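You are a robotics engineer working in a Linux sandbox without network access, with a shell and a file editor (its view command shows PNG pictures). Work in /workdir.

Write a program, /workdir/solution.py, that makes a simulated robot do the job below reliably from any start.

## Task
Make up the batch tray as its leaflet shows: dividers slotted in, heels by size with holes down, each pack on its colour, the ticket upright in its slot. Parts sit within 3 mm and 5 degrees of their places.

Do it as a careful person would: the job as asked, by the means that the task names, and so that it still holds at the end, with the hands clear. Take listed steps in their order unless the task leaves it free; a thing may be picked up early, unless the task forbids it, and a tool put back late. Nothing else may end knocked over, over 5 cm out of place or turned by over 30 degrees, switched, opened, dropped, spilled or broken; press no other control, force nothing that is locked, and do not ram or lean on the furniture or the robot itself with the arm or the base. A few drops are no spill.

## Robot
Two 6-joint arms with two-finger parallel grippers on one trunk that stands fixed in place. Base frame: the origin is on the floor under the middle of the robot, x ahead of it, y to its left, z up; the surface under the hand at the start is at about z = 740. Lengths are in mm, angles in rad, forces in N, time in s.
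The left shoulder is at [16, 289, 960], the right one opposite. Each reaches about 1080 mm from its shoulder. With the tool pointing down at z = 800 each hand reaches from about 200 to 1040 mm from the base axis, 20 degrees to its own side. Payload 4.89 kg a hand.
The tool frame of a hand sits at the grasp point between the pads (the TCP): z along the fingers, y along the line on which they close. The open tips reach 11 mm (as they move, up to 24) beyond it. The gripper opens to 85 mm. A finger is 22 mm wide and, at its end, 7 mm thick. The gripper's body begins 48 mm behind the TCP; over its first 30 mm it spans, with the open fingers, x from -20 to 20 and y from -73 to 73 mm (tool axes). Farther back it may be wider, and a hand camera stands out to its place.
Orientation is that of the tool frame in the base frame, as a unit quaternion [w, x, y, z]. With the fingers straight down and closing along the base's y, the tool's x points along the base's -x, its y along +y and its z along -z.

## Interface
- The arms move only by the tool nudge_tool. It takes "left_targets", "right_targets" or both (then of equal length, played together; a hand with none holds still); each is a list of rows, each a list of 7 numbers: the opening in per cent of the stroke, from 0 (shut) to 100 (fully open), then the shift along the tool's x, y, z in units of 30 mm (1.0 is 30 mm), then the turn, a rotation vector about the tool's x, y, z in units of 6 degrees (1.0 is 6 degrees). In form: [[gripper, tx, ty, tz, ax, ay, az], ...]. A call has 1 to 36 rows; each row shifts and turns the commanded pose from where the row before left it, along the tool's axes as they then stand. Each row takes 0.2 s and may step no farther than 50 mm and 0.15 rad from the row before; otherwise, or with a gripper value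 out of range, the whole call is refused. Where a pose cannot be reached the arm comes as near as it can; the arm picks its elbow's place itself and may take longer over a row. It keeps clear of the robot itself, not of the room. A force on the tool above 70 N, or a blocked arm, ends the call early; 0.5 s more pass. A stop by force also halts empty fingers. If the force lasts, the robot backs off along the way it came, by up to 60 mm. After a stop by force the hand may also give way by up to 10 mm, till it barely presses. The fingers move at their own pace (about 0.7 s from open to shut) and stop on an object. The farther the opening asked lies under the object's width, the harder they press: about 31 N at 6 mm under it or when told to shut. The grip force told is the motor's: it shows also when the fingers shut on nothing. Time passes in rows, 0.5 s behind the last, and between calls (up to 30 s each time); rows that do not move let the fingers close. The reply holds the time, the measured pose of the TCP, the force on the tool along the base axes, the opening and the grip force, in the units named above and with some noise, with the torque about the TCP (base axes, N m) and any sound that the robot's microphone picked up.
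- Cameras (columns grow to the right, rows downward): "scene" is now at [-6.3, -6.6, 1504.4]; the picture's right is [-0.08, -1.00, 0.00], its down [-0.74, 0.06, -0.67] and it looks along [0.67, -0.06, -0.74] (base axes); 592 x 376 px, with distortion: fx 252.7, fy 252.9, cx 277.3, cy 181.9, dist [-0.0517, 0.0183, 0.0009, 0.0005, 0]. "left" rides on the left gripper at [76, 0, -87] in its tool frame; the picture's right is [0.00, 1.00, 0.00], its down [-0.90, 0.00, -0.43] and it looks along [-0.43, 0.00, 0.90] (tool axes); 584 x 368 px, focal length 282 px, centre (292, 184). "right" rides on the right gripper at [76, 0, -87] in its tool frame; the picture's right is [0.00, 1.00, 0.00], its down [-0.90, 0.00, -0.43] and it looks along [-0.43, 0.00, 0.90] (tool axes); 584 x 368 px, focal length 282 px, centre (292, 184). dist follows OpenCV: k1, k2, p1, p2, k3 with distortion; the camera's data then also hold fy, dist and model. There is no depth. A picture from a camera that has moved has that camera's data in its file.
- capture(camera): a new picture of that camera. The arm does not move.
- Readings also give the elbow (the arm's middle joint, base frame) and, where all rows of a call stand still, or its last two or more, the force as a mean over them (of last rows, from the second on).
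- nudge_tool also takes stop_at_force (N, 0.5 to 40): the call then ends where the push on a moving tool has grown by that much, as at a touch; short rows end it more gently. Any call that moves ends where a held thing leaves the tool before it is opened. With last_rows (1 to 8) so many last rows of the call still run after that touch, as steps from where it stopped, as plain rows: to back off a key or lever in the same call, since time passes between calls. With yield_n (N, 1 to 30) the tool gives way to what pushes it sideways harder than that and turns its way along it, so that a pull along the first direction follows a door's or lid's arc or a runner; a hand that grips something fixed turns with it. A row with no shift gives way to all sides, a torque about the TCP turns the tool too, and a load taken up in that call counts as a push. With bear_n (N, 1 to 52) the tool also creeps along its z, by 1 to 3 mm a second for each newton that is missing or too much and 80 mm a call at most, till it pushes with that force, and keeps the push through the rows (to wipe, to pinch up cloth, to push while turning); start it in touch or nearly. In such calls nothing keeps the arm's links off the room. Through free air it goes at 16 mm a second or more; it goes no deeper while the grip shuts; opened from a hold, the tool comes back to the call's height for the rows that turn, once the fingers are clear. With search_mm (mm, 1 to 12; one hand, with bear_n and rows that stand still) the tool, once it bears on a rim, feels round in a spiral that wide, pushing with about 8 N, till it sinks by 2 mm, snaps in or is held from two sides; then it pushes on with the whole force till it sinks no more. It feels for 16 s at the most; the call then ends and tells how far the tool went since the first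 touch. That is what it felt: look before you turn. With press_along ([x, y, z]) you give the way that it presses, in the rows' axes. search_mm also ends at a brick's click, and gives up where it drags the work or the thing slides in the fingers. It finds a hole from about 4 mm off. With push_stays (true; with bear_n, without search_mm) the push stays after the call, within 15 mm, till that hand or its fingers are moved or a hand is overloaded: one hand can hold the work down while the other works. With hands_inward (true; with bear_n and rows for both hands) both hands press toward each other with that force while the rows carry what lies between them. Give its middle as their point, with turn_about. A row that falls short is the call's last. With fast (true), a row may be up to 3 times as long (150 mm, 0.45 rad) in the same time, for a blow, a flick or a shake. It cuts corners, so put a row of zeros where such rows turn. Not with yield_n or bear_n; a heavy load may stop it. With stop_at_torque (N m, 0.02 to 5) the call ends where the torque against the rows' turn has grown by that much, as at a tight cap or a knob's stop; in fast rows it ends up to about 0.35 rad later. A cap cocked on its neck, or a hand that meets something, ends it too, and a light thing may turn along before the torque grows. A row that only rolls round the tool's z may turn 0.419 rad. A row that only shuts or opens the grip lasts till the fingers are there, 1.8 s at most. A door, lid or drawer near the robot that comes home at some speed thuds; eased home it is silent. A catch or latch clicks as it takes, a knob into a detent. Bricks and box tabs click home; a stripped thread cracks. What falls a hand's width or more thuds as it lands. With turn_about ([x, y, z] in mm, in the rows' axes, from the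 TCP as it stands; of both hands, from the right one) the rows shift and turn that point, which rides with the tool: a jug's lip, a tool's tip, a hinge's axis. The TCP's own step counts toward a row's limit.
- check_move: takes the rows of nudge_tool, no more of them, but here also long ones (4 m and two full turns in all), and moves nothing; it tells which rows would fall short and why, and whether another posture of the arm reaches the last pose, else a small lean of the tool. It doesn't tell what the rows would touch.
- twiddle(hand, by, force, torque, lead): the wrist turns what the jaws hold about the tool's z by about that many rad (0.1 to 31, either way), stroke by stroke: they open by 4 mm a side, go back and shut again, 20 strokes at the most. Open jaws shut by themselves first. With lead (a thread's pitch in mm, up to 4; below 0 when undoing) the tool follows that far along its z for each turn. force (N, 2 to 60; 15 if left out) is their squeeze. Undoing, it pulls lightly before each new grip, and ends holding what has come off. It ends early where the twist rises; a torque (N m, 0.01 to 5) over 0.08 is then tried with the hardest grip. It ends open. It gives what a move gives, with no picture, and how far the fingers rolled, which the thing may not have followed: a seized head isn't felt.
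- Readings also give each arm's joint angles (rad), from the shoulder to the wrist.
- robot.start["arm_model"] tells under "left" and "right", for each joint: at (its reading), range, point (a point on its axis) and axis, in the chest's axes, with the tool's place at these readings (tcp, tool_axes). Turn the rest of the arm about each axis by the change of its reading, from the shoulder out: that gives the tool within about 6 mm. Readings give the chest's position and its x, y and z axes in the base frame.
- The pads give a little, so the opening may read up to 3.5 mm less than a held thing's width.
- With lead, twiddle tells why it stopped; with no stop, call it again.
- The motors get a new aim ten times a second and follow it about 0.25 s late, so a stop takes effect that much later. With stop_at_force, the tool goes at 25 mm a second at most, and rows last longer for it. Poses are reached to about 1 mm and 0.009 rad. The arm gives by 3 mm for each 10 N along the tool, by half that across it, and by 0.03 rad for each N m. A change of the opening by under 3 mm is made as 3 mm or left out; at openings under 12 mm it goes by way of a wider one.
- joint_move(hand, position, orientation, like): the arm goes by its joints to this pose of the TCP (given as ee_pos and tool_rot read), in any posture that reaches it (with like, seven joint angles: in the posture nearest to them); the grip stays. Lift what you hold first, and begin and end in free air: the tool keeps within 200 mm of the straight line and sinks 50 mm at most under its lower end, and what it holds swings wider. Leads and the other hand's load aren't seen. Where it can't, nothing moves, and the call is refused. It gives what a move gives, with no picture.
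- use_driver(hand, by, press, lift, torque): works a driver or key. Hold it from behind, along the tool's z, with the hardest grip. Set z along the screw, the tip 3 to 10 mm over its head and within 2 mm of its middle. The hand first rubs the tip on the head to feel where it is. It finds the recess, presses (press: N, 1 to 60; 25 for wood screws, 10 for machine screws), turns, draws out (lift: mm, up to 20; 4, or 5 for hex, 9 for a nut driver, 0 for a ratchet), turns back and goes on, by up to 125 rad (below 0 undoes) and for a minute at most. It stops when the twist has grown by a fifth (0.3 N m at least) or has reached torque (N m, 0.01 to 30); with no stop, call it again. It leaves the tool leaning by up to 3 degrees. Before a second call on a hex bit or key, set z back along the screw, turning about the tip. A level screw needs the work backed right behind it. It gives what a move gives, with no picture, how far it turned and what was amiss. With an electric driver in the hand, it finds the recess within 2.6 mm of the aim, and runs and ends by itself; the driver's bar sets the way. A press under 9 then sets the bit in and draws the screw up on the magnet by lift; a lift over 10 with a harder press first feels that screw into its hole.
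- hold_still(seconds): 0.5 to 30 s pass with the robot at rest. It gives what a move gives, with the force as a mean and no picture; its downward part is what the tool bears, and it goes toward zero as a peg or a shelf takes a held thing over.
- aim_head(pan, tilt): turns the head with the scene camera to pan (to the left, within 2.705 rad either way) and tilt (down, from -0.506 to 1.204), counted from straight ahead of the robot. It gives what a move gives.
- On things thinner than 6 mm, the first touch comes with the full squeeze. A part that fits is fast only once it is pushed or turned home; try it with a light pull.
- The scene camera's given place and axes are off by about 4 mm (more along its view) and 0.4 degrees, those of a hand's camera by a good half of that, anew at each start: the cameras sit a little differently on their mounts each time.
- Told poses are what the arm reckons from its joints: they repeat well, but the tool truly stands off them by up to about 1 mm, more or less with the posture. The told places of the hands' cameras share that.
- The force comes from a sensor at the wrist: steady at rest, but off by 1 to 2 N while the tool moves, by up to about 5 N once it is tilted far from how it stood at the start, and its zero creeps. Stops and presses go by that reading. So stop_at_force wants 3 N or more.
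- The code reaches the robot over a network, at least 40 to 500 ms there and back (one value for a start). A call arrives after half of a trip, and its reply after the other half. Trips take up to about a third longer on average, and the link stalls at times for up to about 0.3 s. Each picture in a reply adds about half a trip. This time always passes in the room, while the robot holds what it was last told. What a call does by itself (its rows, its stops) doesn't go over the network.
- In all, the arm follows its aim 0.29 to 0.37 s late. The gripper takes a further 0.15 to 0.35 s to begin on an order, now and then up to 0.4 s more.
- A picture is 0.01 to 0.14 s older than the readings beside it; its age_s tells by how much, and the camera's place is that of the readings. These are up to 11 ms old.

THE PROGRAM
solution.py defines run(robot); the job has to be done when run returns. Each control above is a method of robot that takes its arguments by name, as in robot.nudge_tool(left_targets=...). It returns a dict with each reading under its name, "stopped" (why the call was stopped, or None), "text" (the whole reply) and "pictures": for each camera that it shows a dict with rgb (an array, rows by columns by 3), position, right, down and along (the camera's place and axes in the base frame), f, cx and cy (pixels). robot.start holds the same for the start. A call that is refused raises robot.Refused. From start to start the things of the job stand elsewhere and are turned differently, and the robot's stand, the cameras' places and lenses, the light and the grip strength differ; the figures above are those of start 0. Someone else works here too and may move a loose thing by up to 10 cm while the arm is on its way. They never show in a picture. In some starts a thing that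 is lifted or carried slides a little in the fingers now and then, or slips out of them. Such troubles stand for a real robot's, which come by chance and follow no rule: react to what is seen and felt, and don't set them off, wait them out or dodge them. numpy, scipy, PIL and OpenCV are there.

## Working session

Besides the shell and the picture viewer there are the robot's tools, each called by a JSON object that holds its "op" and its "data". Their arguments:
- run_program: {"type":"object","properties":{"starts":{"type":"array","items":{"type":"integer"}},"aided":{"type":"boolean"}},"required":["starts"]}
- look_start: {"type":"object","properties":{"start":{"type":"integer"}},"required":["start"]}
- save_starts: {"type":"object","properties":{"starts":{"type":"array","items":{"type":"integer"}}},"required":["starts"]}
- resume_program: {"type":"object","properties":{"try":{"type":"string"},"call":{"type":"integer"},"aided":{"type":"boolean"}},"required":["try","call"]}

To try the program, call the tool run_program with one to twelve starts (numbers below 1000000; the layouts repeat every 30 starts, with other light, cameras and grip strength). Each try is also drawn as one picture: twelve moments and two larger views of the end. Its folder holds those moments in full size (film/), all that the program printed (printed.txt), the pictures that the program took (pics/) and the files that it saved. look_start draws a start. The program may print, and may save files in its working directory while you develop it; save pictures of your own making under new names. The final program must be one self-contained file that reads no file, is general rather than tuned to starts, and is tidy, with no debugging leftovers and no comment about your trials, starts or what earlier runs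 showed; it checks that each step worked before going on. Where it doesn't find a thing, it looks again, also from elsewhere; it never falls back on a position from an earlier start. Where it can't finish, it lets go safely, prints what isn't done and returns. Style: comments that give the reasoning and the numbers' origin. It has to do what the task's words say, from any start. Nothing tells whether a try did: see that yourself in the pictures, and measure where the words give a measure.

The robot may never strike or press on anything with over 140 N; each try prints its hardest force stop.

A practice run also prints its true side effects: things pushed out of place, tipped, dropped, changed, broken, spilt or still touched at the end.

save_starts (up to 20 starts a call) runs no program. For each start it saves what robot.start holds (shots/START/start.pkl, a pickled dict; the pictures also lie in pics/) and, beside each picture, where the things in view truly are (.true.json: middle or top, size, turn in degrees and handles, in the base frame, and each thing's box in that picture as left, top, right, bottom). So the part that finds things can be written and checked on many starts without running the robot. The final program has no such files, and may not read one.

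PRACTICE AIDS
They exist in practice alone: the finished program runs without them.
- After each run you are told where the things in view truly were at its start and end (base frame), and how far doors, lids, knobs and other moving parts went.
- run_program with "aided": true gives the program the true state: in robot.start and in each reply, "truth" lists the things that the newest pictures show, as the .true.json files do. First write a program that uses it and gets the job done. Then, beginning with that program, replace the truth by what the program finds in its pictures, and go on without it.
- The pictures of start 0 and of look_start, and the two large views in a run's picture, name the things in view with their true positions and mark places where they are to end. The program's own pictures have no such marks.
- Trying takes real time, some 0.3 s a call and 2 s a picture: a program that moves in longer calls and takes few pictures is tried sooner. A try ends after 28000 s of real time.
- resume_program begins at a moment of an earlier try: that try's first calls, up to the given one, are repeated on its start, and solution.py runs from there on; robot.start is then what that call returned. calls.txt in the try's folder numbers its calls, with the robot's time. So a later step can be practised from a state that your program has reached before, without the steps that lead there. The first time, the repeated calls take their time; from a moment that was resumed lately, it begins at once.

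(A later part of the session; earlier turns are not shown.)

```bash
cd /workdir && cat src/3_vision.py src/4_arms.py
```

```text
# ----------------------------------------------------------------------------------- vision

def tip_reach(opening):
    """How far the finger tips stand beyond the TCP: they swing on 57.5 mm links."""
    return np.sqrt(57.5 ** 2 - (opening / 2 - 5.5) ** 2) - 33.0


def finger_bodies(opening):
    """Convex pieces of both fingers in the tool frame: pad, its backing and the linkage."""
    y, tip = opening / 2, tip_reach(opening)
    finger = [corners((-11, 11), (y, y + 7), (tip - 38, tip)),
              np.r_[corners((-8, 8), (y + 7,), (tip - 42, tip - 5)), corners((-8, 8), (y + 13.5,), (tip - 42, tip - 9))],
              np.r_[corners((-15, 15), (y, y + 33), (tip - 41,)), corners((-20, 20), (7, 70), (-72,))]]
    return finger + [piece * (1, -1, 1) for piece in finger]


HAND_BODIES = [np.r_[corners((-20, 20), (-20, 20), (-48,)), corners((-56, 42), (-72, 72), (-80, -95)),
                     corners((-56, 56), (-56, 56), (-300,))],
               corners((40, 100), (-24, 24), (-80, -130))]


class View:
    """A hand camera's picture, with its place and the parts of it that hands and loads hide."""

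    def __init__(self, hand, picture, mount):
        axes = np.column_stack([picture["right"], picture["down"], picture["along"]])
        self.told = frame(picture["position"], Rotation.from_matrix(axes).as_rotvec())
        self.hand, self.mount = hand, mount
        self.f = picture["f"]
        # The given centre counts from the picture's corner, the arrays from the first pixel's middle.
        self.centre = np.array([picture["cx"], picture["cy"]]) - 0.5
        self.image = cv2.GaussianBlur(np.asarray(picture["rgb"], np.float32), (0, 0), 0.6)
        self.free = np.zeros(self.image.shape[:2], np.uint8)
        self.free[3:-3, 3:-3] = 1
        # Most of a picture is plain, so the median step between pixels tells the grain.
        self.grain = 1.0 + 2.0 * np.median(np.abs(self.image[:, 2:] - self.image[:, :-2]))

    @property
    def pose(self):
        return self.told @ frame(self.mount[:3], self.mount[3:])

    def project(self, points):
        local = apply(inverse(self.pose), points)
        return local[..., :2] / np.maximum(local[..., 2:], 5.0) * self.f + self.centre, local

    def rays(self, pixels):
        """For each pixel, the step along its ray that goes 1 mm deeper into the picture."""
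        level = (pixels - self.centre) / self.f
        return np.concatenate([level, np.ones_like(level[..., :1])], -1) @ self.pose[:3, :3].T

    def paint(self, mask, points, value, margin):
        pixels, local = self.project(points)
        if local[:, 2].max() > 20:
            hull = cv2.convexHull(np.round(pixels).astype(np.int32))
            cv2.fillConvexPoly(mask, hull, value)
            cv2.polylines(mask, [hull], True, value, 2 * margin)

    def hide(self, points, margin=3):
        self.paint(self.free, points, 0, margin)

    def sample(self, pixels, source=None):
        pixels = pixels.astype(np.float32)
        return cv2.remap(self.image if source is None else source, pixels[..., 0], pixels[..., 1],
                         cv2.INTER_LINEAR)

    def shows(self, points):
        return self.sample(self.project(points)[0][None], self.free)[0] > 0

    def colours(self, points):
        pixels = self.project(points)[0][None]
        return self.sample(pixels)[0][self.sample(pixels, self.free)[0] > 0]

    def plan(self, grid):
        """The picture redrawn on a level grid of points, and where that is not hidden."""
        pixels, local = self.project(grid)
        cell = np.linalg.norm(grid[0, 1] - grid[0, 0]) * self.f / max(np.median(local[..., 2]), 50)
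        smooth = cv2.GaussianBlur(self.image, (0, 0), max(0.3, 0.4 * cell))
        return self.sample(pixels, smooth), self.sample(pixels, self.free) > 0


class Match:
    """Where a model's visible edges show in a picture, looking up to reach mm to either side.

    Per point: off, how far beside it the edge lies (px); clear, how plain that edge is (0 to 1);
    scale, the size of a millimetre (px); by_pose and by_mount, how the point moves across its edge
    with the thing's pose and with the camera's.
    """

    def __init__(self, view, model, pose, reach):
        points = model.contour(pose, view.pose[:3, 3])
        pixels, local = view.project(points)
        tangent = view.project(points + model.tangents @ pose[:3, :3].T)[0] - pixels
        scale = view.f / np.maximum(local[:, 2], 5.0)
        length = np.linalg.norm(tangent, axis=1)
        self.seen = seen = (view.shows(points) & (length > 0.25 * scale)
                            & model.in_sight(pose, view.pose[:3, 3]))
        self.reach, self.scale, self.kinds = reach, scale[seen], model.kinds[seen]
        local, tangent = local[seen], tangent[seen] / length[seen, None]
        normal = tangent[:, ::-1] * (1, -1)
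        self.off = self.clear = np.zeros(0)
        if seen.any():
            self.off, self.clear = self.search(view, pixels[seen], tangent, normal)
        in_camera = np.c_[normal, -np.sum(normal * local[:, :2], 1) / local[:, 2]] * self.scale[:, None]
        in_thing = in_camera @ view.pose[:3, :3].T @ pose[:3, :3]
        self.by_pose = np.c_[in_thing, np.cross(model.points[seen], in_thing)]
        self.by_mount = -np.c_[in_camera, np.cross(local, in_camera)]

    def search(self, view, pixels, tangent, normal):
        span = max(2.5, self.reach * np.median(self.scale))
        steps = np.arange(-np.ceil(2 * span) - 3, np.ceil(2 * span) + 4) / 2     # half pixels
        across = pixels[:, None] + normal[:, None] * steps[:, None]
        profile = sum(view.sample(across + k * tangent[:, None]) for k in (-1, 0, 1)) / 3
        # The colour that shows a step best counts: where red and green are burnt out, blue may not be.
        rise = profile[:, 5:-1] - profile[:, 1:-5]
        dip = (profile[:, 6:] + profile[:, :-6] - 2 * profile[:, 3:-3]).mean(2)
        kinds, steps = self.kinds[:, None], steps[3:-3]
        response = np.select([kinds == LINE, kinds == OUTLINE], [dip, np.abs(rise).max(2)], rise.max(2))

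        middle = response[:, 1:-1]
        peak = (middle >= response[:, :-2]) & (middle > response[:, 2:])
        peak &= view.sample(across[:, 4:-4], view.free) > 0
        merit = np.sqrt(np.maximum(middle, 0)) * peak * np.exp(-0.5 * (steps[1:-1] / span) ** 2)
        row, best = np.arange(len(merit)), merit.argmax(1) + 1
        before, top, after = (response[row, best + k] for k in (-1, 0, 1))
        off = steps[best] + 0.25 * (before - after) / np.minimum(before - 2 * top + after, -1e-6)
        found = merit.max(1) > 0
        return off * found, found * top ** 2 / (top ** 2 + (1.5 * view.grain) ** 2)

    def weights(self):
        """For least squares: a plain edge is good to half a pixel, and far ones are likely strays."""
        width = np.maximum(0.6, 0.5 * self.reach * self.scale)
        return (self.kinds != ABSENT) * self.clear / (1 + (self.off / width) ** 2) ** 2 / 0.5 ** 2


def agreement(views, model, pose, least=0.3, times=1):
    """The share of the visible edges that lie within 0.8 mm or 0.8 px; 0 unless least of them are seen so many times."""
    hits, count, seen = 0.0, 0, 0
    for view in views:
        match = Match(view, model, pose, 2.5)
        hit = match.clear * (np.abs(match.off) < 0.8 * np.maximum(1, match.scale))
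        hits += np.sum(np.where(match.kinds == ABSENT, -2, 1) * hit)
        count += np.sum(match.kinds != ABSENT)
        seen = seen + match.seen
    return float(hits / count) if np.mean(seen[model.kinds != ABSENT] >= times) >= least and count else 0.0


def gauss_newton(terms, spread, state):
    """One step for unknowns now at state, each expected within its spread of zero (0 holds it fast)."""
    matrix, pull = np.eye(len(spread)), -state / np.where(spread > 0, spread, np.inf)
    for match, slope in terms:
        slope, weights = slope * spread, match.weights()
        matrix += slope.T @ (slope * weights[:, None])
        pull += slope.T @ (weights * match.off)
    return np.linalg.solve(matrix, pull) * spread


LYING = (30, 30, 0, 0, 0, 0.5)      # a thing on level ground can only shift and turn
STANDING = (30, 30, 0, 0.05, 0, 0.5)        # the ticket may also lean by some 4 degrees in its stand
TUMBLED = (10, 10, 10, 0.3, 0.3, 0.3)
ON_EDGE = (10, 10, 10, 0, 0.3, 0.3)     # a divider's thin top tells nothing of a roll about its length


def fit(views, model, pose, spread=LYING, reaches=(5, 3, 2, 1, 1), **in_view):
    """Move a model onto its edges in the pictures. Returns the agreement and the pose."""
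    moved = np.zeros(6)
    for reach in reaches:
        matches = [Match(view, model, pose, reach) for view in views]
        step = gauss_newton([(match, match.by_pose) for match in matches], np.array(spread, float), moved)
        pose, moved = pose @ frame(step[:3], step[3:]), moved + step
    return agreement(views, model, pose, **in_view), pose


def by_score(results):
    return sorted(results, key=lambda result: -result[0])


def best_fit(views, model, poses, **options):
    return by_score(fit(views, model, pose, **options) for pose in poses)[0]


def calibrate(views, model, pose):
    """Correct both cameras' mounts on pictures of one thing from many sides. Returns its pose.

    The task gives a mount as off by some 2 mm, more along its view, and 0.25 degrees. The arm's own
    error, about 0.4 mm, differs with the posture, so each picture gets a small correction of its own.
    """
    mount, arm = (2, 2, 3.5, 0.005, 0.005, 0.005), (0.4, 0.4, 0.4, 0.0007, 0.0007, 0.0007)
    spread = np.concatenate([LYING, mount, mount] + [arm] * len(views))
    state = np.zeros((3 + len(views), 6))
    # While most edges are still matched to their neighbours, each round gains only a little.
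    for reach in np.repeat((8, 6, 4, 3, 2, 1), 4):
        terms = []
        for index, view in enumerate(views):
            rows = [1 + HANDS.index(view.hand), 3 + index]
            view.mount = state[rows].sum(0)
            match = Match(view, model, pose, reach)
            slope = np.zeros((len(match.off),) + state.shape)
            slope[:, 0], slope[:, rows] = match.by_pose, match.by_mount[:, None]
            terms.append((match, slope.reshape(-1, state.size)))
        step = gauss_newton(terms, spread, state.ravel()).reshape(-1, 6)
        pose, state = pose @ frame(step[0, :3], step[0, 3:]), state + step
    return pose, dict(zip(HANDS, state[1:3]))


def level_grid(centre, half, cell, z):
    xs, ys = (np.arange(c - h, c + h + cell / 2, cell) for c, h in zip(centre, np.broadcast_to(half, 2)))
    return np.stack(np.broadcast_arrays(xs[None], ys[:, None], float(z)), -1)


def edge_field(views, grid):
    """Direction of the edges on a level, as a doubled angle so that bright and dark sides count alike."""
    field, count = np.zeros(grid.shape[:2] + (2,), np.float32), np.zeros(grid.shape[:2], np.float32)
    for view in views:
        image, free = view.plan(grid)
        free = ndimage.binary_erosion(free)
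        gx, gy = cv2.Sobel(image, -1, 1, 0) / 4, cv2.Sobel(image, -1, 0, 1) / 4
        energy = (gx * gx + gy * gy).sum(2) + 3 * (2.5 * view.grain) ** 2
        field += np.stack([(gx * gx - gy * gy).sum(2), 2 * (gx * gy).sum(2)], -1) * (free / energy)[..., None]
        count += free
    return cv2.GaussianBlur(field / np.maximum(count, 1)[..., None], (0, 0), 0.7)


class Sweep:
    """Tries models at every place within half of centre, on the pictures' edges redrawn layer by layer."""

    LAYER, DIRECTIONS = 3.0, 12

    def __init__(self, views, centre, half, radius, cell=2.0):
        self.views, self.cell, self.border = views, cell, int(radius / cell) + 2
        self.grid = level_grid(centre, np.add(half, self.border * cell), cell, BENCH)
        self.centre, self.half, self.layers = centre, half, {}

    def covers(self, point):
        return bool(np.all(np.abs(point[:2] - self.centre[:2]) < self.half))

    def layer(self, index):
        """For each direction, how well an edge that way fits at each place of a layer."""
        if index not in self.layers:
            field = edge_field(self.views, self.grid + (0, 0, index * self.LAYER))
            angles = np.linspace(0, 2 * np.pi, self.DIRECTIONS, endpoint=False)
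            self.layers[index] = [-field @ np.float32([np.cos(angle), np.sin(angle)]) for angle in angles]
        return self.layers[index]

    def likeliest(self, model, stance, yaws, count, most_points=70):
        """The best poses for a model at the height and tilt of stance."""
        # On a layer, a steep edge runs another way in each picture.
        some = np.flatnonzero((np.abs(model.tangents @ stance[2, :3]) < 0.45) & model.facing(stance, raised(stance, 400)[:3, 3]))
        some = some[::len(some) // most_points + 1]
        height, width = np.subtract(self.grid.shape[:2], 2 * self.border)
        best, best_yaw = np.full((height, width), -np.inf, np.float32), np.zeros((height, width))
        for yaw in yaws:
            pose = flat(0, 0, -BENCH, yaw) @ stance
            spots = np.round(apply(pose, model.points[some]) / (self.cell, self.cell, self.LAYER)).astype(int)
            tx, ty, _ = pose[:3, :3] @ model.tangents[some].T
            # Where there must be no edge, one counts against the place: half a turn of the doubled angle.
            turns = np.arctan2(ty, tx) / np.pi + (model.kinds[some] == ABSENT) / 2
            directions = np.round(turns * self.DIRECTIONS).astype(int) % self.DIRECTIONS
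            score = np.zeros_like(best)
            for (x, y, z), direction in zip((spots + (self.border, self.border, 0)).tolist(), directions):
                score += self.layer(z)[direction][y:y + height, x:x + width]
            best_yaw[score > best] = yaw
            np.maximum(score, best, out=best)
        rows, columns = np.nonzero(best == ndimage.maximum_filter(best, int(14 / self.cell) | 1))
        order = np.argsort(-best[rows, columns])[:count]
        return [flat(*self.grid[row + self.border, column + self.border, :2], 0, best_yaw[row, column]) @ stance
                for row, column in zip(rows[order], columns[order])]


def yellowness(view):
    """Green over the mean of red and blue, against the picture's median, which tells the camera's colour cast.

    Bench, paper and steel come to 1, the tray's wood to 1.2 at most, and the ticket to 1.3 or more even in a glare.
    """
    red, green, blue = np.moveaxis(view.image + 5, 2, 0)
    ratio = green ** 2 / (red * blue)
    return np.where((red > 0.75 * green) & (view.free > 0), ratio / np.median(ratio[view.free > 0]), np.float32(1))


def yellow_spots(views, heights):
    """Where yellow patches no larger than the ticket lie, if their middles are at those heights over the bench."""
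    spots = {}
    for view in views:
        yellow = yellowness(view)
        for least in (1.25, 1.45):      # how yellow it looks depends on the light
            _, _, boxes, middles = cv2.connectedComponentsWithStats((yellow > least).astype(np.uint8))
            for (_, _, width, height, area), ray in zip(boxes[1:], view.rays(middles[1:])):
                for z in heights:
                    depth = (BENCH + z - view.pose[2, 3]) / min(ray[2], -1e-3)
                    pixel = depth / view.f
                    if 25 < max(width, height) * pixel < 110 and area * pixel ** 2 > 250:
                        spot = view.pose[:3, 3] + depth * ray
                        spots[tuple(np.round(spot / 7))] = spot
    return list(spots.values())


def yellow_cards(views, spots):
    """The 40 ways for the ticket to lie at those spots in which it is most yellow within its outline and least round it."""
    length, _, height = TICKET_SIZE
    ring = along(np.array([(-1, 0, -1), (1, 0, -1), (1, 0, 1), (-1, 0, 1), (-1, 0, -1)], float), 0.4)[0]
    points = np.r_[ring * (length / 2 - 5, 0, height / 2 - 5), ring * (length / 2 + 5, 0, height / 2 + 5)]
    turns = Rotation.from_euler("ZXY", list(itertools.product(range(0, 360, 15), range(0, 91, 15), range(0, 180, 15))),
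                                degrees=True)
    turned = np.einsum("tij,pj->tpi", turns.as_matrix(), points)
    masks, found = [np.clip((yellowness(view) - 1.1) / 0.25, 0, 1) for view in views], []
    for spot in spots:
        seen = np.mean([view.sample(view.project(turned + spot)[0], mask) for view, mask in zip(views, masks)], 0)
        scores = seen[:, :len(ring)].mean(1) - seen[:, len(ring):].mean(1)
        found += [(scores[k], frame(spot, turns[k].as_rotvec()) @ inverse(TICKET.middle))
                  for k in np.argsort(-scores)[:4] if scores[k] > 0.2]
    return [pose for _, pose in by_score(found)[:40]]


def top_up(views, pose):
    """The ticket's pose, turned end for end if need be: its heading is printed near its top, and its foot is blank."""
    length, _, height = TICKET_SIZE
    band = corners(np.linspace(-0.35, 0.35, 30) * length, (0,), np.linspace(0.7, 0.86, 5) * height)

    def lettering(pose):
        """The plainest picture of the band counts, since a wall's edge may cross it in another."""
        seen = [view.colours(apply(pose, band)) for view in views]
        return min((np.abs(np.diff(colours.reshape(30, -1), axis=0)).mean() for colours in seen if len(colours) == len(band)),
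                   default=0)

    return max(pose, pose @ TICKET.middle @ pitched(np.pi) @ inverse(TICKET.middle), key=lettering)

# ------------------------------------------------------------------------------------- arms

STROKE = 85.0
DOWN = frame(turn=(0, np.pi, 0))        # fingers down, the camera toward -x
CAMERA_IN_TOOL = np.array([76.0, 0.0, -87.9])
CAMERA_TILT = 25.5 * DEG
# From robot.start["arm_model"]: where each arm's first axis stands, its two long links, how far the
# wrist lies to the side of them and ahead of them, and the length from the wrist to the TCP.
ARM_BASE = (60.0, 420.0, 960.0)
UPPER_ARM, FOREARM = 425.0, 392.0
WRIST_ASIDE, WRIST_AHEAD, TOOL_LENGTH = 134.0, 100.0, 242.0
ROLL_LIMIT = 3.054


class Trouble(Exception):
    """A step did not work."""


class Cornered(Trouble):
    """The fingers cannot get at a part."""


class Dropped(Trouble):
    def __init__(self, point):
        super().__init__("the part has left the fingers")
        self.point = point


class Posture:
    """How an arm stands, elbow up, with its tool at a pose."""

    def __init__(self, hand, pose):
        base, axis = np.multiply(ARM_BASE, (1, SIDE[hand], 1)), pose[:3, 2]
        wrist = pose[:3, 3] - TOOL_LENGTH * axis
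        self.radius = np.linalg.norm((wrist - base)[:2])
        self.heading = (np.arctan2(*(wrist - base)[1::-1])
                        + SIDE[hand] * np.arcsin(min(1.0, WRIST_ASIDE / self.radius)))
        aside = np.array([-np.sin(self.heading), np.cos(self.heading), 0])
        ahead = np.cross(axis, aside)
        ahead /= np.linalg.norm(ahead)
        self.knuckle = wrist - WRIST_AHEAD * ahead
        self.stretch = np.linalg.norm(self.knuckle + SIDE[hand] * WRIST_ASIDE * aside - base)
        self.roll = np.arctan2(np.cross(ahead, pose[:3, 0]) @ axis, -ahead @ pose[:3, 0])

    def possible(self, spare=0.0):
        """With a little in hand at full stretch and at the wrist's stop, and not folded onto itself."""
        return (self.stretch < UPPER_ARM + FOREARM - 6 - spare and abs(self.roll) < ROLL_LIMIT - 0.06
                and self.radius > 280)


def drawn_in(hand, pose):
    """The pose, shifted toward the arm's base as far as it has to be for the arm to reach it."""
    inward = np.r_[np.multiply(ARM_BASE, (1, SIDE[hand], 1))[:2] - pose[:2, 3], 0]
    while Posture(hand, pose).stretch > UPPER_ARM + FOREARM - 6:
        pose = frame(0.002 * inward) @ pose
    return pose


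def lean_and_yaw(pose):
    """A tool's turn as a yaw about the vertical, followed by a lean about a level axis."""
    axis = np.cross((0, 0, -1), pose[:3, 2])
    sine = np.linalg.norm(axis)
    lean = axis * np.arctan2(sine, -pose[2, 2]) / max(sine, 1e-9)
    return lean, yaw_of(frame(turn=-lean) @ pose @ DOWN)


def path(hand, start, goal, step, turn):
    """Poses along the straight line to goal. The yaw goes the way round that the wrist allows."""
    (lean0, yaw0), (lean1, yaw1) = lean_and_yaw(start), lean_and_yaw(goal)
    a, b = Posture(hand, start), Posture(hand, goal)
    swing = b.roll - a.roll + b.heading - a.heading
    swing += wrap(yaw1 - yaw0 - swing)
    shift = goal[:3, 3] - start[:3, 3]
    count = int(max(np.linalg.norm(shift) / step, (abs(swing) + np.linalg.norm(lean1 - lean0)) / turn)) + 1
    return [frame(start[:3, 3] + t * shift, lean0 + t * (lean1 - lean0)) @ flat(0, 0, 0, yaw0 + t * swing) @ DOWN
            for t in np.arange(1, count + 1) / count]


def camera_at(position, yaw, pitch):
    """The tool pose that puts the hand camera there, looking pitch ahead of straight down."""
    return flat(*position, yaw) @ pitched(CAMERA_TILT - pitch) @ DOWN @ frame(-CAMERA_IN_TOOL)


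def camera_on(target, reach, yaw, slant):
    """Look at target from reach away, slant off the vertical. It shows above the fingers in the picture."""
    ray = np.array([np.sin(slant) * np.cos(yaw), np.sin(slant) * np.sin(yaw), -np.cos(slant)])
    return camera_at(target - reach * ray, yaw, slant + 10 * DEG)


class Arms:
    """Moves the hands to poses in the base frame and takes their pictures."""

    def __init__(self, robot):
        self.robot, self.reading = robot, robot.start
        self.aim = {hand: self.pose(hand) for hand in HANDS}    # where nudge_tool's next rows start from
        self.opening = {hand: STROKE for hand in HANDS}
        self.load = {hand: None for hand in HANDS}      # the width of what a hand holds
        self.mount = {hand: np.zeros(6) for hand in HANDS}

    def pose(self, hand):
        w, x, y, z = self.reading[f"{hand}_tool_rot"]
        return frame(self.reading[f"{hand}_ee_pos"], Rotation.from_quat([x, y, z, w]).as_rotvec())

    def width(self, hand):
        return self.reading[f"{hand}_gripper_width"]

    def rows(self, hand, way):
        steps = [offset(a, b) / np.repeat([30, 6 * DEG], 3) for a, b in zip([self.aim[hand]] + way, way)]
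        return [[100 * self.opening[hand] / STROKE] + step.tolist() for step in steps]

    def way_through(self, hand, goals, step, turn):
        return [pose for start, goal in zip((self.aim[hand],) + goals, goals) for pose in path(hand, start, goal, step, turn)]

    def reaches(self, hand, *goals):
        """Ask the robot, which also knows where an arm would meet the trunk."""
        rows = self.rows(hand, self.way_through(hand, goals, 150.0, 0.4))
        return "every row is in reach" in self.robot.check_move(**{f"{hand}_targets": rows})["text"]

    def play(self, poses, **options):
        """Run each hand through its list of poses. Returns why that was stopped, if it was."""
        count = max(map(len, poses.values()))
        rows = {hand: self.rows(hand, way + way[-1:] * (count - len(way))) for hand, way in poses.items()}
        for first in range(0, count, 36):
            try:
                self.reading = self.robot.nudge_tool(
                    **{f"{hand}_targets": rows[hand][first:first + 36] for hand in rows}, **options)
            except self.robot.Refused as refusal:
                self.aim = {hand: self.pose(hand) for hand in HANDS}
                raise Trouble(f"a move was refused ({refusal})") from None
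            # A row that falls short ends the call too, but only the text tells of it.
            stop = self.reading["stopped"] or ("out of reach" if "out of reach" in self.reading["text"] else None)
            if stop:
                break
        for hand, way in poses.items():
            # A pose is reached to about a millimetre, so a reading only pulls the reckoned aim part of
            # the way. After a stop, or where the arm fell short, the reading is all there is.
            miss = offset(way[-1], self.pose(hand))
            lost = stop or "bear_n" in options or np.linalg.norm(miss[:3]) > 4 or np.linalg.norm(miss[3:]) > 2 * DEG
            miss *= 1.0 if lost else 0.0 if options else 0.3
            self.aim[hand] = way[-1] @ frame(miss[:3], miss[3:])
        for hand in HANDS:
            if self.load[hand] and not self.grips(hand, self.load[hand]):
                self.load[hand] = None
                raise Dropped(self.pose(hand)[:3, 3])
        return stop

    def grips(self, hand, width):
        """Empty fingers go on to the opening asked, 7 mm under the width; on a thing they stop at most 3.5 mm under it."""
        stop = self.reading["stopped"] or ""
        return max(0.7, width - 5) < self.width(hand) < width + 3 and not ("left the tool" in stop and f"{hand} hand" in stop)

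    def move(self, hand, *goals, step=45.0, turn=0.14, **options):
        return self.play({hand: self.way_through(hand, goals, step, turn)}, **options)

    def move_both(self, goals):
        return self.play({hand: path(hand, self.aim[hand], goal, 45.0, 0.14) for hand, goal in goals.items()})

    def grip(self, hand, opening):
        """Set the fingers and wait for them."""
        self.opening[hand] = float(np.clip(opening, 0, STROKE))
        self.play({hand: [self.aim[hand]] * 3})

    def shut_on(self, hand, width):
        """Grip a thing of that width with the full squeeze. Returns whether it is there."""
        self.grip(hand, width - 7)
        if self.grips(hand, width):
            self.load[hand] = self.width(hand)
        return bool(self.load[hand])

    def let_go(self, hand, margin):
        width, self.load[hand] = self.load[hand] or self.width(hand), None
        self.grip(hand, width + margin)

    def view(self, hand):
        view = View(hand, self.robot.capture(camera=hand)["pictures"][hand], self.mount[hand])
        for other in HANDS:
            for body in finger_bodies(self.width(other)) + (HAND_BODIES if other != hand else []):
                view.hide(apply(self.pose(other), body))
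        return view
```

```bash
cd /workdir && cat src/5_scene.py
```

```text
# ------------------------------------------------------------------------------------ scene

SURE, CERTAIN = 0.68, 0.83      # a thing's own model agrees by 0.8 to 1, one of the next size by 0.6 at most
YAW_STEP = {"heel": 15 * DEG, "pack": 6 * DEG, "divider": 2 * DEG}      # 4 to 7 mm at the ends


class Relief:
    """Heights over the bench, on a grid of cell mm."""

    ORIGIN, EXTENT = np.array([200.0, -800.0]), np.array([1100, 1600])

    def __init__(self, cell=1):
        self.cell, self.heights = cell, np.zeros(self.EXTENT[::-1] // cell, np.uint8)

    def draw(self, tops):
        """Add things by their upper outlines, each a millimetre wider for the error of sight and hand."""
        for top in sorted(tops, key=lambda top: top[:, 2].max()):
            polygon = [np.round((top[:, :2] - self.ORIGIN) * 16).astype(np.int32)]
            height = int(max(0, round(top[:, 2].max() - BENCH)))
            cv2.fillPoly(self.heights, polygon, height, shift=4)
            cv2.polylines(self.heights, polygon, True, height, 2, shift=4)
        return self

    def cells(self, points):
        cells = np.clip(np.round((points[..., :2] - self.ORIGIN) / self.cell).astype(int), 0, self.EXTENT // self.cell - 1)
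        return cells[..., 1], cells[..., 0]

    def depths(self, points):
        """How far under the surface each point lies."""
        return BENCH + self.heights[self.cells(points)] - points[..., 2]

    def lift_needed(self, pose, points):
        return float(self.depths(apply(pose, points)).max())


class Surroundings(Relief):
    """The things that are no part of the job, as far as pictures from several sides can tell.

    Where a pixel shows the bench or a known thing, its whole ray is free of them. What no picture
    clears that way, and has more of the same under it, is taken for solid.
    """

    def __init__(self, views, known):
        super().__init__(cell=4)
        masks = [self.bench_pixels(view, known) for view in views]
        grid = level_grid(self.ORIGIN + (self.EXTENT - self.cell) / 2, (self.EXTENT - self.cell) / 2, self.cell, BENCH)

        def cleared(height):
            return np.any([view.sample(view.project(grid + (0, 0, height))[0], mask) for view, mask in zip(views, masks)], 0)

        # The bench's front edge is where its colour begins, going away from the robot.
        middle = np.abs(grid[:, 0, 1]) < 400
        bench = ndimage.binary_opening(cleared(0)[middle], np.ones((3, 5)))
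        slope, start = stats.siegelslopes(grid[0, bench.argmax(1), 0] - self.cell / 2, grid[middle, 0, 1])
        _, self.edge = fit(views, Model().trace([(0, -500, 0), (0, 500, 0)], OUTLINE, 5.0, closed=False),
                           flat(start, 0, BENCH, -slope), spread=(10, 0, 0, 0, 0, 0.01), reaches=(8, 6, 4, 3, 2, 1))
        log('edge', start, slope, _, show(self.edge))  #DEV
        self.brink = self.inland(grid) < -20        # the cells that are well beyond it
        solid = ndimage.binary_opening(~cleared(4) & (self.inland(grid) > 20))
        # Low down it may overhang its foot by up to 28 mm, as a label does that sticks out of a printer.
        within = ndimage.distance_transform_edt(~solid) * self.cell <= 28
        for height in range(4, 255, 10):
            unseen = ~cleared(height)
            solid = ndimage.binary_dilation(solid, iterations=2, mask=unseen & within & (height < 100)) & unseen
            self.heights[solid] = min(255, height + 8)

    @staticmethod
    def bench_pixels(view, known):
        """Wood, tape and board are about as warm in colour as the bench; steel, plastic and paper are not."""
        usual = np.median(view.colours(level_grid((700, 0), (200, 520), 10, BENCH).reshape(-1, 3)), 0)
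        red, green, blue = np.moveaxis(np.log((cv2.GaussianBlur(view.image, (0, 0), 0.8) + 8) / (usual + 8)), 2, 0)
        mask = ((red - blue > -0.2) & (red - green < 0.2)).astype(np.uint8)
        for points in known:
            view.paint(mask, points, 1, margin=4)
        # The drawings on the leaflets have the same colours, but they are islands.
        _, labels, boxes, _ = cv2.connectedComponentsWithStats(cv2.erode(mask & view.free, np.ones((3, 3))))
        return ((labels > 0) & (boxes[labels, 4] > 5000)).astype(np.uint8)

    def inland(self, points):
        """How far behind the bench's front edge points lie."""
        return apply(inverse(self.edge), points)[..., 0]

    def doubt(self, pose, points):
        """The share of the points that may be in a strange thing."""
        points = apply(pose, points)
        return float(np.mean(self.depths(points) > np.maximum(0, BENCH + 1 - points[:, 2])))


class Part:
    def __init__(self, kind):
        self.kind = kind
        self.pose = None        # while it is in a hand or has to be looked for
        self.near = None        # a point near which to look for it
        self.home = None        # where it last stood in its holder or lay on the bench
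        self.shunned = []       # tool poses at which the hand met something on the way to it
        self.slides = 0         # how often it has been slid since it was last lifted
        self.ruled_out = []     # points round which it was looked for in vain

    def lose(self, near):
        self.pose, self.near = None, near


class Scene:
    """What is known of the things on the bench."""

    def __init__(self, tray):
        self.tray, self.rack, self.stand, self.surroundings = tray, None, None, None
        kinds = 2 * list(DIVIDERS.values()) + 2 * HEELS + PACKS + [TICKET]
        self.parts = [Part(kind) for kind in kinds]

    def over_tray(self, pose):
        x, y = (inverse(self.tray) @ pose)[:2, 3]
        return abs(x) < INSIDE[0] + WALL and -INSIDE[1] - WALL < y < TICKET_SLOT[1] + 4

    def known(self, without=None):
        return [part for part in self.parts if part.pose is not None and part is not without]

    def contents(self):
        return [part for part in self.known() if self.over_tray(part.pose)]

    def tray_model(self):
        return tray_model([(part.kind, inverse(self.tray) @ part.pose) for part in self.contents()])

    def move_tray(self, tray):
        for part in self.contents():
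            part.pose = tray @ inverse(self.tray) @ part.pose
        self.tray = tray

    def settle(self, part, pose):
        """Note where a part is. If it stands as it did at first, its holder is there too."""
        part.pose, part.ruled_out = pose, []
        if is_level(pose) and abs(pose[2, 3] - BENCH - part.kind.rest) < 1 and not self.over_tray(pose):
            part.home = pose
            if part.kind is TICKET:
                self.stand = raised(pose, -TICKET_IN_STAND)

    def tops(self, without=None):
        """The upper outlines of all known things but one."""
        x, y = INSIDE
        tray = [(rectangle(x, y), FLOOR), (rectangle(38.5, 7) + TICKET_SLOT, RIM)]
        for way in (1, -1):
            tray += [(rectangle(WALL / 2, y + WALL) + (way * (x + WALL / 2), 0), RIM),
                     (rectangle(x, WALL / 2) + (0, way * (y + WALL / 2)), RIM)]
            # The ribs that hold the dividers' ends.
            tray += [(rectangle(6.4, 2.7) + (slot, way * (y - 2.7)), RIM) for slot in SHORT_SLOTS]
            tray += [(rectangle(2.7, 6.4) + (way * (x - 2.7), slot), RIM) for slot in LONG_SLOTS]
        rack = [(rectangle(12, 55) + (95, 0), 15), (rectangle(12, 55) - (95, 0), 15), (rectangle(83, 8), 5)]
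        stand = [(rectangle(30, 20), 8), (rectangle(22, 7), 22)]
        tops = [apply(pose, at_height(*shape)) for pose, shapes in ((self.tray, tray), (self.rack, rack), (self.stand, stand))
                if pose is not None for shape in shapes]
        for part in self.known(without):
            heights = np.linspace(part.kind.height, 0, 1 if is_level(part.pose) else 8)
            tops += [apply(part.pose, at_height(part.kind.outline, z)) for z in heights]
        return tops

    def relief(self, without=None):
        return Relief().draw(self.tops(without))

    def resting_places(self, part):
        """Level spots with room all round, on the bench or on the tray's floor, where a part can wait."""
        if part.kind is TICKET:
            return []
        relief, outline = self.relief(without=part), grown(part.kind.outline, 5.0)
        ring = along(np.r_[outline, outline[:1]], 3.0)[0]
        room = at_height(np.r_[ring, ring / 2], 0)
        columns = HEEL_COLUMNS + (0, 45, PACK_COLUMN, 119) + tuple(way * x for x in range(220, 420, 45) for way in (1, -1))
        places = []
        for x, y, yaw in itertools.product(columns, (-78, 0, 78, 195), np.arange(0, 360, 45) * DEG):
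            pose = self.tray @ flat(x, y, 0, yaw)
            points = apply(pose, room)
            ground = relief.depths(points)
            if (np.ptp(ground) < 0.5 and ground.max() < FLOOR + 0.5 and self.surroundings.inland(points).min() > 10
                    and not self.surroundings.doubt(pose, room)):
                places.append(raised(pose, ground.max()))
        return places

    # ---- finding parts in pictures

    def best_sighting(self, part, views, poses, **options):
        """The best fit from those starting poses that is no other part and no drawing on a leaflet."""
        kind = part.kind
        taken = [(other.pose @ other.kind.middle)[:3, 3] for other in self.known(without=part)]
        siblings = [other for other in HEELS + PACKS if other.family == kind.family and other is not kind]
        relief = self.relief(without=part)
        screen = relief if options.get("spread") in (TUMBLED, ON_EDGE) else None
        options = {"least": 0.5, **options}
        fits = [fit(views, kind.model(pose).among(screen), pose, **options) for pose in poses]
        for score, pose in by_score(fits):
            middle = (pose @ kind.middle)[:3, 3]
            if (score > 0 and all(np.linalg.norm(middle - point) > 9 for point in taken)
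                    and all(np.linalg.norm((middle - point)[:2]) > 10 for point in part.ruled_out)
                    and np.mean(relief.depths(apply(pose, kind.body)) > 4) < 0.6
                    and not (self.surroundings and self.surroundings.doubt(pose, kind.body) > 0.6)
                    and all(fit(views, other.model(pose).among(screen), pose, **options)[0] < score for other in siblings)):
                return score, pose
        return 0.0, None

    def sighting(self, part, views, poses, **options):
        """A divider's long edges fit anywhere along it and any way round, so its ends and notches get a second round."""
        kind = part.kind
        score, pose = self.best_sighting(part, views, poses, **options)
        if not (score and kind.family == "divider"):
            return score, pose
        turns = [(0, 0, 0), (0, 0, np.pi)] + [(np.pi, 0, 0), (0, np.pi, 0)] * (kind.model(pose) is not kind.upright)
        poses = [pose @ kind.middle @ frame((x, 0, 0), turn) @ inverse(kind.middle) for x in range(-60, 61, 5) for turn in turns]
        return self.best_sighting(part, views, poses, **options)

    def find_upright(self, part, sweep):
        """Look for a part that stands on the bench or in its holder as at first, or on the tray's floor."""
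        kind, views = part.kind, sweep.views
        if kind is TICKET:
            spots = [spot for spot in yellow_spots(views, [kind.rest + 32]) if sweep.covers(spot)]
            # It is the same on both faces, so half a turn covers all ways for it to stand.
            edges = sweep.likeliest(kind.upright, frame((0, 0, BENCH + kind.rest)), np.arange(-180, 0, 6) * DEG, count=60)
            poses = [pose for pose in edges if any(distance(pose, frame(spot)) < 45 for spot in spots)]
            poses += [flat(x, y, BENCH + kind.rest, yaw * DEG) for x, y, _ in spots for yaw in range(-165, 0, 30)]
            poses.append(self.tray @ PLACES[TICKET][0])
            score, pose = self.best_sighting(part, views, poses, spread=STANDING, reaches=(12, 8, 5, 3, 2, 1))
            return score, kind.straightened(pose) if score else None
        yaws, poses = np.arange(0, 2 * np.pi, YAW_STEP[kind.family]), []
        for z in {0, kind.rest, FLOOR}:
            poses += [pose for pose in sweep.likeliest(kind.upright, frame((0, 0, BENCH + z)), yaws, count=14)
                      if z in ((FLOOR,) if self.over_tray(pose) else (0, kind.rest))]
        return self.sighting(part, views, poses)

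    def find_tumbled(self, part, sweep):
        """Look for a part that has fallen, and may lie aslant on other things."""
        kind, views, relief = part.kind, sweep.views, self.relief(without=part)

        def swept(turns):
            poses, yaws = [], np.arange(0, 2 * np.pi, YAW_STEP[kind.family])
            for turn, height in itertools.product(turns, range(1, int(RIM) + 1, 9)):
                stance = turn @ inverse(kind.middle)
                stance = raised(stance, BENCH + height - apply(stance, kind.body)[:, 2].min())
                poses += sweep.likeliest(kind.model(turn), stance, yaws, count=3, most_points=45)
            return poses

        def best_of(poses, spread):
            # It can neither be sunk in other things nor float over them.
            depths = [relief.depths(apply(pose, kind.body)) for pose in poses]
            poses = [pose for pose, depth in zip(poses, depths) if np.mean(depth > 7) < 0.3 and depth.max() > -9]
            # One picture, or one long edge, can be matched by a piece of wall. The ticket has its colour to tell it.
            return self.sighting(part, views, poses, spread=spread, reaches=(6, 4, 3, 2, 1, 1),
                                 least=0.7 if kind.family == "divider" else 0.5, times=1 if kind is TICKET else 2)

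        def rolled(*rolls):     # a divider is too long to slope much along its length
            return [pitched(pitch * DEG) @ frame(turn=(roll * DEG, 0, 0)) for pitch in (0, -3, 3, -6, 6, -10, 10) for roll in rolls]

        def tilted(*tilts):     # some 25 degrees apart
            return [frame(turn=tilt * DEG * np.array([np.cos(way), np.sin(way), 0])) for tilt in tilts
                    for way in np.linspace(0, 2 * np.pi, 1 if tilt == 0 else 16 if 50 < tilt < 140 else 8, endpoint=False)]

        if kind is TICKET:
            poses = yellow_cards(views, [spot for spot in yellow_spots(views, range(2, 60, 7)) if sweep.covers(spot)])
            # Flat on the bench it can be burnt out to white by a glare, but there its outline is plain.
            poses += [card @ TICKET_ON_CARD
                      for card in sweep.likeliest(CARD.upright, frame((0, 0, BENCH)), np.arange(0, 180, 8) * DEG, count=8)]
            score, pose = best_of(poses, TUMBLED)
            return score, top_up(views, pose) if score else None
        if kind.family == "divider":
            return by_score([best_of(swept(rolled(0)), ON_EDGE),
                             best_of(swept(rolled(90, -90, 50, -50, 130, -130)), TUMBLED)])[0]
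        found = [best_of(swept(tilted(0, 15, 30, 48)), TUMBLED)]
        if kind.all_round and found[0][0] < CERTAIN:
            found.append(best_of(swept(tilted(66, 84, 104, 126, 148, 171)), TUMBLED))
        return by_score(found)[0]
```

```bash
cd /workdir && sed -n 1,330p src/7_job.py
```

```text
# -------------------------------------------------------------------------------------- job

WORK_AREA = ((750.0, 0.0), (400.0, 660.0))      # middle and half size of the bench within reach
TRAVEL = BENCH + 140.0      # an empty hand at this height is over everything on the bench
PARKED = {hand: flat(450, 520 * SIDE[hand], 1100) @ DOWN for hand in HANDS}
# Of the 3 mm and 5 degrees allowed, 0.7 mm and 1 degree are kept for the error of sight. A part is
# put closer than that, so that the last inspection does not fail it for a second error of sight.
STILL_GOOD, NEAR_ENOUGH = (2.3, 4 * DEG), (1.8, 2.8 * DEG)
MOST_TRIES = 12


class Job:
    def __init__(self, robot):
        self.arms, self.scene = Arms(robot), None
        self.tray_lost = False
        self.undone = None      # the steps still to do, once the parts have been found

    # ---- getting about

    @staticmethod
    def overhead(hand, pose):
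        return drawn_in(hand, raised(pose, max(0.0, TRAVEL - pose[2, 3])))

    def travel(self, hand, goal):
        """Take an empty hand to goal, over the top of everything."""
        way = [self.overhead(hand, self.arms.aim[hand]), self.overhead(hand, goal), goal]
        if self.arms.move(hand, *way) or np.linalg.norm(self.arms.pose(hand)[:3, 3] - goal[:3, 3]) > 10:
            raise Trouble(f"the {hand} hand did not get where it should")

    def park(self, hand):
        if np.linalg.norm(self.arms.aim[hand][:3, 3] - PARKED[hand][:3, 3]) > 10:
            self.travel(hand, PARKED[hand])

    def feel(self, hand, goal, force=4.0, slow=8.0):
        """Go to goal with a stop at touch, the last slow mm at 5 mm a second. Returns the way left."""
        left = goal[:3, 3] - self.arms.aim[hand][:3, 3]
        near = frame(-slow * left / max(np.linalg.norm(left), slow)) @ goal
        way = path(hand, self.arms.aim[hand], near, 4.0, 0.03) + path(hand, near, goal, 1.0, 0.01)
        self.arms.play({hand: way}, stop_at_force=force)
        return float(np.linalg.norm(goal[:3, 3] - self.arms.pose(hand)[:3, 3]))

    def withdraw(self, hand):
        """Draw the fingers back along themselves, and open them wide once they are out of the cells."""
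        tool = self.arms.aim[hand]
        self.arms.move(hand, tool @ frame((0, 0, -24)), step=8.0)
        self.arms.opening[hand] = STROKE
        self.arms.move(hand, tool @ frame((0, 0, -34)), hovering(tool))

    # ---- looking

    def overview(self, shift=0.0):
        """Six pictures from 430 mm up that take in the bench; shift moves them for a second opinion."""
        views = []
        for x, y, yaw, pitch in ((740, 250, 0, 27), (840, 480, -90, 10), (545, 370, 0, 12)):
            goals = {hand: camera_at((x - abs(shift) / 2, (y + shift) * SIDE[hand], 1170), yaw * SIDE[hand] * DEG, pitch * DEG)
                     for hand in HANDS}
            if min(self.arms.aim[hand][2, 3] for hand in HANDS) < 1000:      # under the leaflets' tops
                for hand in HANDS:
                    self.park(hand)
            self.arms.move_both(goals)
            views += [self.arms.view(hand) for hand in HANDS]
        return views

    def look_round(self, point, reach, turn=0):
        """Pictures of a point from three sides, by the hand that gets there best."""
        poses = {}
        for hand in HANDS:
            poses[hand] = []
            for side in (-1, 0, 1):
                options = [(abs(swing - 75) / 10 + (slant - 22) / 4, camera_on(point, reach, (side * swing + turn) * DEG, slant * DEG))
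                           for swing in (75, 50, 25) for slant in (22, 32, 42)]
                poses[hand] += by_price(option for option in options if Posture(hand, option[1]).possible())[:1]
        hand = min(HANDS, key=lambda hand: sum(price - 100 for price, _ in poses[hand]) - SIDE[hand] * point[1] / 1000)
        if not poses[hand]:
            raise Trouble("a place to look at is out of reach")
        self.park(OTHER[hand])
        self.arms.opening[hand] = STROKE
        views = []
        for _, pose in poses[hand]:
            self.travel(hand, pose)
            views.append(self.arms.view(hand))
        return views

    @staticmethod
    def sweep_for_tray(views, model, centre, half):
        sweep = Sweep(views, centre, half, np.hypot(*INSIDE), cell=4.0)
        found = sweep.likeliest(model, frame((0, 0, BENCH)), np.arange(0, 360, 4) * DEG, count=4, most_points=400)
        return best_fit(views, model, found, reaches=(10, 8, 5, 3, 2, 1), least=0.1)

    def set_up(self):
        """Find the tray, correct both cameras' mounts on its prints and find the parts."""
        model = tray_model()
        for shift in (0, -70, 70):
            views, close = self.overview(shift), []
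            _, tray = self.sweep_for_tray(views, model, *WORK_AREA)
            for hand in ("right", "left"):
                self.park(OTHER[hand])
                # Turned and slanted differently, so that a mount's shifts and turns can be told apart.
                for yaw, slant in ((-80, 20), (0, 25), (80, 5)):
                    pose = camera_on(tray[:3, 3], 275, yaw * DEG * SIDE[hand], slant * DEG)
                    if Posture(hand, pose).possible():
                        self.travel(hand, pose)
                        close.append(self.arms.view(hand))
            tray, mounts = calibrate(views + close, model, tray)
            scores = [agreement([view], model, tray) for view in close]
            log('tray', show(tray), mounts, np.array(scores)); _pickle.dump((tray, mounts), open('cal.pickle', 'wb'))  #DEV
            if len(scores) >= 4 and min(scores) > 0.6:
                self.scene, self.arms.mount = Scene(tray), mounts
                return self.take_stock(views, close)
        raise Trouble("the tray was not found")

    def take_stock(self, views, close):
        scene, rack = self.scene, Model()
        for name, y in RACK:
            rack.join(DIVIDERS[name].upright, flat(0, y, 0))
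        found = Sweep(views + close, *WORK_AREA, 210, cell=3.0).likeliest(
            rack, frame((0, 0, BENCH + DIVIDERS["long"].rest)), np.arange(0, 360, 2) * DEG, count=5, most_points=250)
        score, pose = best_fit(views + close, rack, found, reaches=(8, 5, 3, 2, 1))
        log('rack', score, show(pose))  #DEV
        if score > 0.5:
            scene.rack = raised(pose, BENCH - pose[2, 3])
            for name, y in RACK[::-1]:
                part = next(part for part in scene.parts if part.kind is DIVIDERS[name] and part.pose is None)
                scene.settle(part, pose @ flat(0, y, 0))
        sweep = Sweep(views + close, *WORK_AREA, max(kind.half_length for kind in PACKS) + 8)
        for part in scene.parts:
            if part.kind.family != "divider":
                score, pose = scene.find_upright(part, sweep)
                log(' ', part.kind, round(score, 2), show(pose)[[0, 1, 5]] if score else None)  #DEV
                # From so far up, a drawing on a leaflet can pass for a part, so doubtful ones get a closer look.
                if score > SURE + 0.1:
                    scene.settle(part, pose)
                elif score:
                    part.lose(pose[:3, 3])
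        for part in scene.parts:
            if part.pose is None:
                self.find(part)
        tray = apply(scene.tray, corners((-168, 168), (-125, 140), (0, RIM)))
        rack = [] if scene.rack is None else [apply(scene.rack, corners((-107, 107), (-55, 55), (0, 15)))]
        scene.surroundings = Surroundings(views, [tray] + rack + [apply(part.pose, part.kind.body) for part in scene.parts])

    def follow_tray(self, views):
        """Correct the tray's place on pictures that show some of it. Returns False if it is not where it was."""
        scene = self.scene
        score, tray = fit(views, scene.tray_model(), scene.tray, spread=(3, 3, 0, 0, 0, 0.003 * len(views) ** 2), least=0.02)
        log('  tray', round(score, 2), showd(scene.tray, tray)[[0, 1, 5]])  #DEV
        self.tray_lost = score < 0.45
        if not self.tray_lost:
            scene.move_tray(tray)
        return not self.tray_lost

    def find_tray(self):
        scene = self.scene
        for turn in (0, 20, -20):
            views = self.look_round(scene.tray[:3, 3], 360, turn)
            score, tray = self.sweep_for_tray(views, scene.tray_model(), scene.tray[:2, 3], 130)
            if score > 0.45:
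                scene.move_tray(tray)
                self.tray_lost = False
                return views
        raise Trouble("the tray is no longer to be seen")

    def sight(self, part, views, centre, half):
        sweep = Sweep(views, centre, half, part.kind.half_length + 45, cell=2.0 if np.max(half) < 200 else 3.0)
        upright = self.scene.find_upright(part, sweep)
        log('  upright', part.kind, round(upright[0], 2), show(upright[1]) if upright[0] else None)  #DEV
        if upright[0] > CERTAIN:
            return upright
        tumbled = self.scene.find_tumbled(part, sweep)
        log('  tumbled', round(tumbled[0], 2), show(tumbled[1]) if tumbled[0] else None)  #DEV
        # With three more ways to move, a tumbled model always fits a little better, also to a part that lies level.
        if upright[0] > tumbled[0] - 0.05 or upright[0] > 0.55 and np.abs(
                apply(upright[1], part.kind.body) - apply(tumbled[1], part.kind.body)).max() < 5:
            return max(upright[0], tumbled[0]), upright[1]
        return tumbled

    def find(self, part):
        """Look for a part round where it was last, and then all over the bench."""
        kind, near = part.kind, part.near
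        dump(self, part)  #DEV
        for shift in (0, -70, 70, None):
            if near is not None:
                point = np.r_[near[:2], BENCH + 20]
                # Far enough off to take in the part after a move or a fall of 130 mm.
                score, pose = self.sight(part, self.look_round(point, 260 + 0.7 * kind.half_length, (shift or 0) / 5), point[:2], 130)
                if score > SURE:
                    log('  found', true_error(self.arms, kind, pose))  #DEV
                    return self.scene.settle(part, pose)
                part.ruled_out.append(point)
            if shift is not None:
                score, pose = self.sight(part, self.overview(shift), *WORK_AREA)
                near = (pose @ kind.middle)[:3, 3] if score else None
        raise Trouble(f"the {kind} was not found")

    def measure(self, part, views, expected):
        """Measure a part on close pictures. Returns False if it is not about there."""
        kind, starts = part.kind, [expected]
        if not is_level(expected):
            spread = (1, 1, 1, 0.02, 0.005, 0.005)
        elif kind is CARD:      # it may have lagged behind the fingers
            spread = LYING
            starts = [expected @ flat(x, y, 0) for x, y in itertools.product(range(-36, 37, 9), repeat=2)]
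        elif not kind.faces:
            # A pack fits almost as well when slid along its own arc, so the fit starts from several places.
            spread = LYING
            starts = [expected @ flat(x, 0, 0, yaw * DEG) for x in (0, -5, 5) for yaw in (0, -4, 4)]
        elif kind is TICKET and len(views) > 1:
            spread = STANDING
        else:
            # A plate is seen edge on, and only the rack gives its notches a plain background to tell its place along.
            spread = (0 if kind is TICKET or self.scene.over_tray(expected) else 2, 30, 0, 0, 0, 0.02)
        model = kind.model(expected).among(None if is_level(expected) else self.scene.relief(without=part))
        score, pose = best_fit(views, model, starts, spread=spread, least=0.15)
        log('  look', round(score, 2), showd(expected, pose)[[0, 1, 5]], true_error(self.arms, kind, pose))  #DEV
        if score < 0.55:
            part.lose((expected @ kind.middle)[:3, 3])
        else:
            part.pose = kind.straightened(pose) if spread is STANDING else pose
        return part.pose is not None

    def check(self, part, hand, expected):
        """Measure a part, and the tray with it, on a picture from right over it."""
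        kind, view = part.kind, self.arms.view(hand)
        if not self.measure(part, [view], expected):
            raise Trouble(f"the {kind} is not where it should be")
        pose = part.pose
        if self.scene.over_tray(pose):
            before = self.scene.tray
            self.follow_tray([view])
            if kind.faces and is_level(pose):       # its place along is not seen, but it goes with the tray
                pose = pose @ frame(((inverse(pose) @ self.scene.tray @ inverse(before) @ pose)[0, 3], 0, 0))
        self.scene.settle(part, pose)

    def inspect(self):
        """Measure all that is in the tray once more, since a later step may have touched an earlier one's part."""
        views = self.look_round(self.scene.tray[:3, 3], 300)
        if not self.follow_tray(views):
            views = self.find_tray()
        for part in self.scene.contents():
            self.measure(part, views, part.pose)

    # ---- taking a part

    def hover_over(self, part, plan):
        """Bring the hand over a part and look once more. Returns the tool's pose for the grasp."""
        self.park(OTHER[plan.hand])
        self.arms.opening[plan.hand] = STROKE
        self.travel(plan.hand, hovering(part.pose @ plan.grasp.take))
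        self.check(part, plan.hand, part.pose)
        return part.pose @ plan.grasp.take

    def approach(self, hand, tool, opening):
        """Set the fingers, which takes three rows, and go down to 40 mm before tool."""
        self.arms.opening[hand] = opening
        self.arms.move(hand, *3 * [hovering(tool)], tool @ frame((0, 0, -40)))

    def seize(self, part, plan):
        """Grip a part where it lies. Returns its pose."""
        arms, hand, grasp, kind = self.arms, plan.hand, plan.grasp, part.kind
        tool = self.hover_over(part, plan)
        pose, opening = part.pose, Planner(self.scene, part).opening(grasp, tool)
        if opening is None:
            raise Trouble(f"there is no room for the fingers at the {kind}")
        self.approach(hand, tool, opening)
        part.lose((pose @ kind.middle)[:3, 3])
        left = self.feel(hand, tool)
        if left > 3 or not arms.shut_on(hand, grasp.width):
            log('  failed', left, arms.width(hand), arms.reading[hand + '_ft_force'])  #DEV
            part.shunned.append(tool)
            arms.grip(hand, opening)
            self.withdraw(hand)
            raise Trouble(f"the fingers did not get hold of the {kind}")
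        log('  grip', arms.width(hand), 'of', round(grasp.width, 1), 'opening', round(opening), arms.reading[hand + '_ft_force'])  #DEV
        return pose

    def take(self, part, plan):
        self.seize(part, plan)
        part.slides, tool = 0, self.arms.aim[plan.hand]
        # Straight up, but the ticket has to leave its stand along its own upright.
        way_out = (tool @ inverse(plan.grasp.hold))[:3, 2] if part.kind is TICKET else np.array([0, 0, 1])
        self.arms.move(plan.hand, frame(20 * way_out) @ tool, step=6.0)

    def carry(self, part, hand, grasp, end):
        """Carry a part to the tool pose end, no higher than what is in the way asks for."""
        start, relief, surroundings = self.arms.aim[hand], self.scene.relief(), self.scene.surroundings
        body = apply(inverse(grasp.hold), part.kind.body)
        whole = np.r_[body, hand_points(round(grasp.width))[::5]]
        level = raised(start, max(0.0, end[2, 3] - start[2, 3]))
        way = [level] + path(hand, level, end, 10.0, 0.035)
        # Whatever the pictures leave in doubt at either end has been dared already.
        dared = max(surroundings.doubt(pose, whole) for pose in (start, end))
        lifts = [max(clearance(part.kind) + relief.lift_needed(pose, whole),
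                     next((lift for lift in range(0, 90, 15) if surroundings.doubt(raised(pose, lift), whole) <= dared), 90))
                 for pose in way]
        way = [drawn_in(hand, raised(pose, lift)) for pose, lift in zip(way, ndimage.maximum_filter1d(lifts, 7))]
        log('  carry lifts', np.round(ndimage.maximum_filter1d(lifts, 7)[::3]).astype(int))  #DEV
        if self.arms.move(hand, *way[:-1:3], way[-1], step=33.0, turn=0.11):
            raise Trouble(f"the {part.kind} was held up on its way")

    def hand_over(self, part, relay):
        arms, first, second = self.arms, relay.hand, relay.onward
        self.carry(part, first, relay.grasp, relay.goal @ relay.grasp.hold)
        tool = arms.pose(first) @ inverse(relay.grasp.hold) @ second.grasp.hold
        arms.opening[second.hand] = 30.0
        self.travel(second.hand, tool @ frame((0, 0, -100)))
        arms.move(second.hand, tool @ frame((0, 0, -30)))
        met = self.feel(second.hand, tool) > 3
        log('  relay', met, showd(tool, arms.pose(second.hand)))  #DEV
        if met or not arms.shut_on(second.hand, second.grasp.width):
            arms.grip(second.hand, 30.0)
            self.withdraw(second.hand)
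            raise Trouble(f"the {part.kind} could not be handed over")
        arms.let_go(first, 12.0)
        self.withdraw(first)
        self.park(first)

    # ---- putting it down

    def slot_in(self, hand, kind, hold, seat):
        """Bring a plate part way into its slot. Returns its seat as corrected by touch, or None if it does not go in.

        It has about a millimetre of play along itself. So one end goes in first, short of its wall, and
        is pushed up to it; the other end then swings down about the place where it touches.
        """
        arms, half, depth = self.arms, kind.half_length, BENCH + RIM - seat[2, 3]
        # A divider's end must stay between its ribs. Its other end stays over the rim even if it has swung in the fingers.
        short, over, inside, rise = (6.0, 20.0, 9.0, 14.0) if kind is TICKET else (2.2, 12.0, 16.0, 30.0)
        slope = rise / (2 * half)
```

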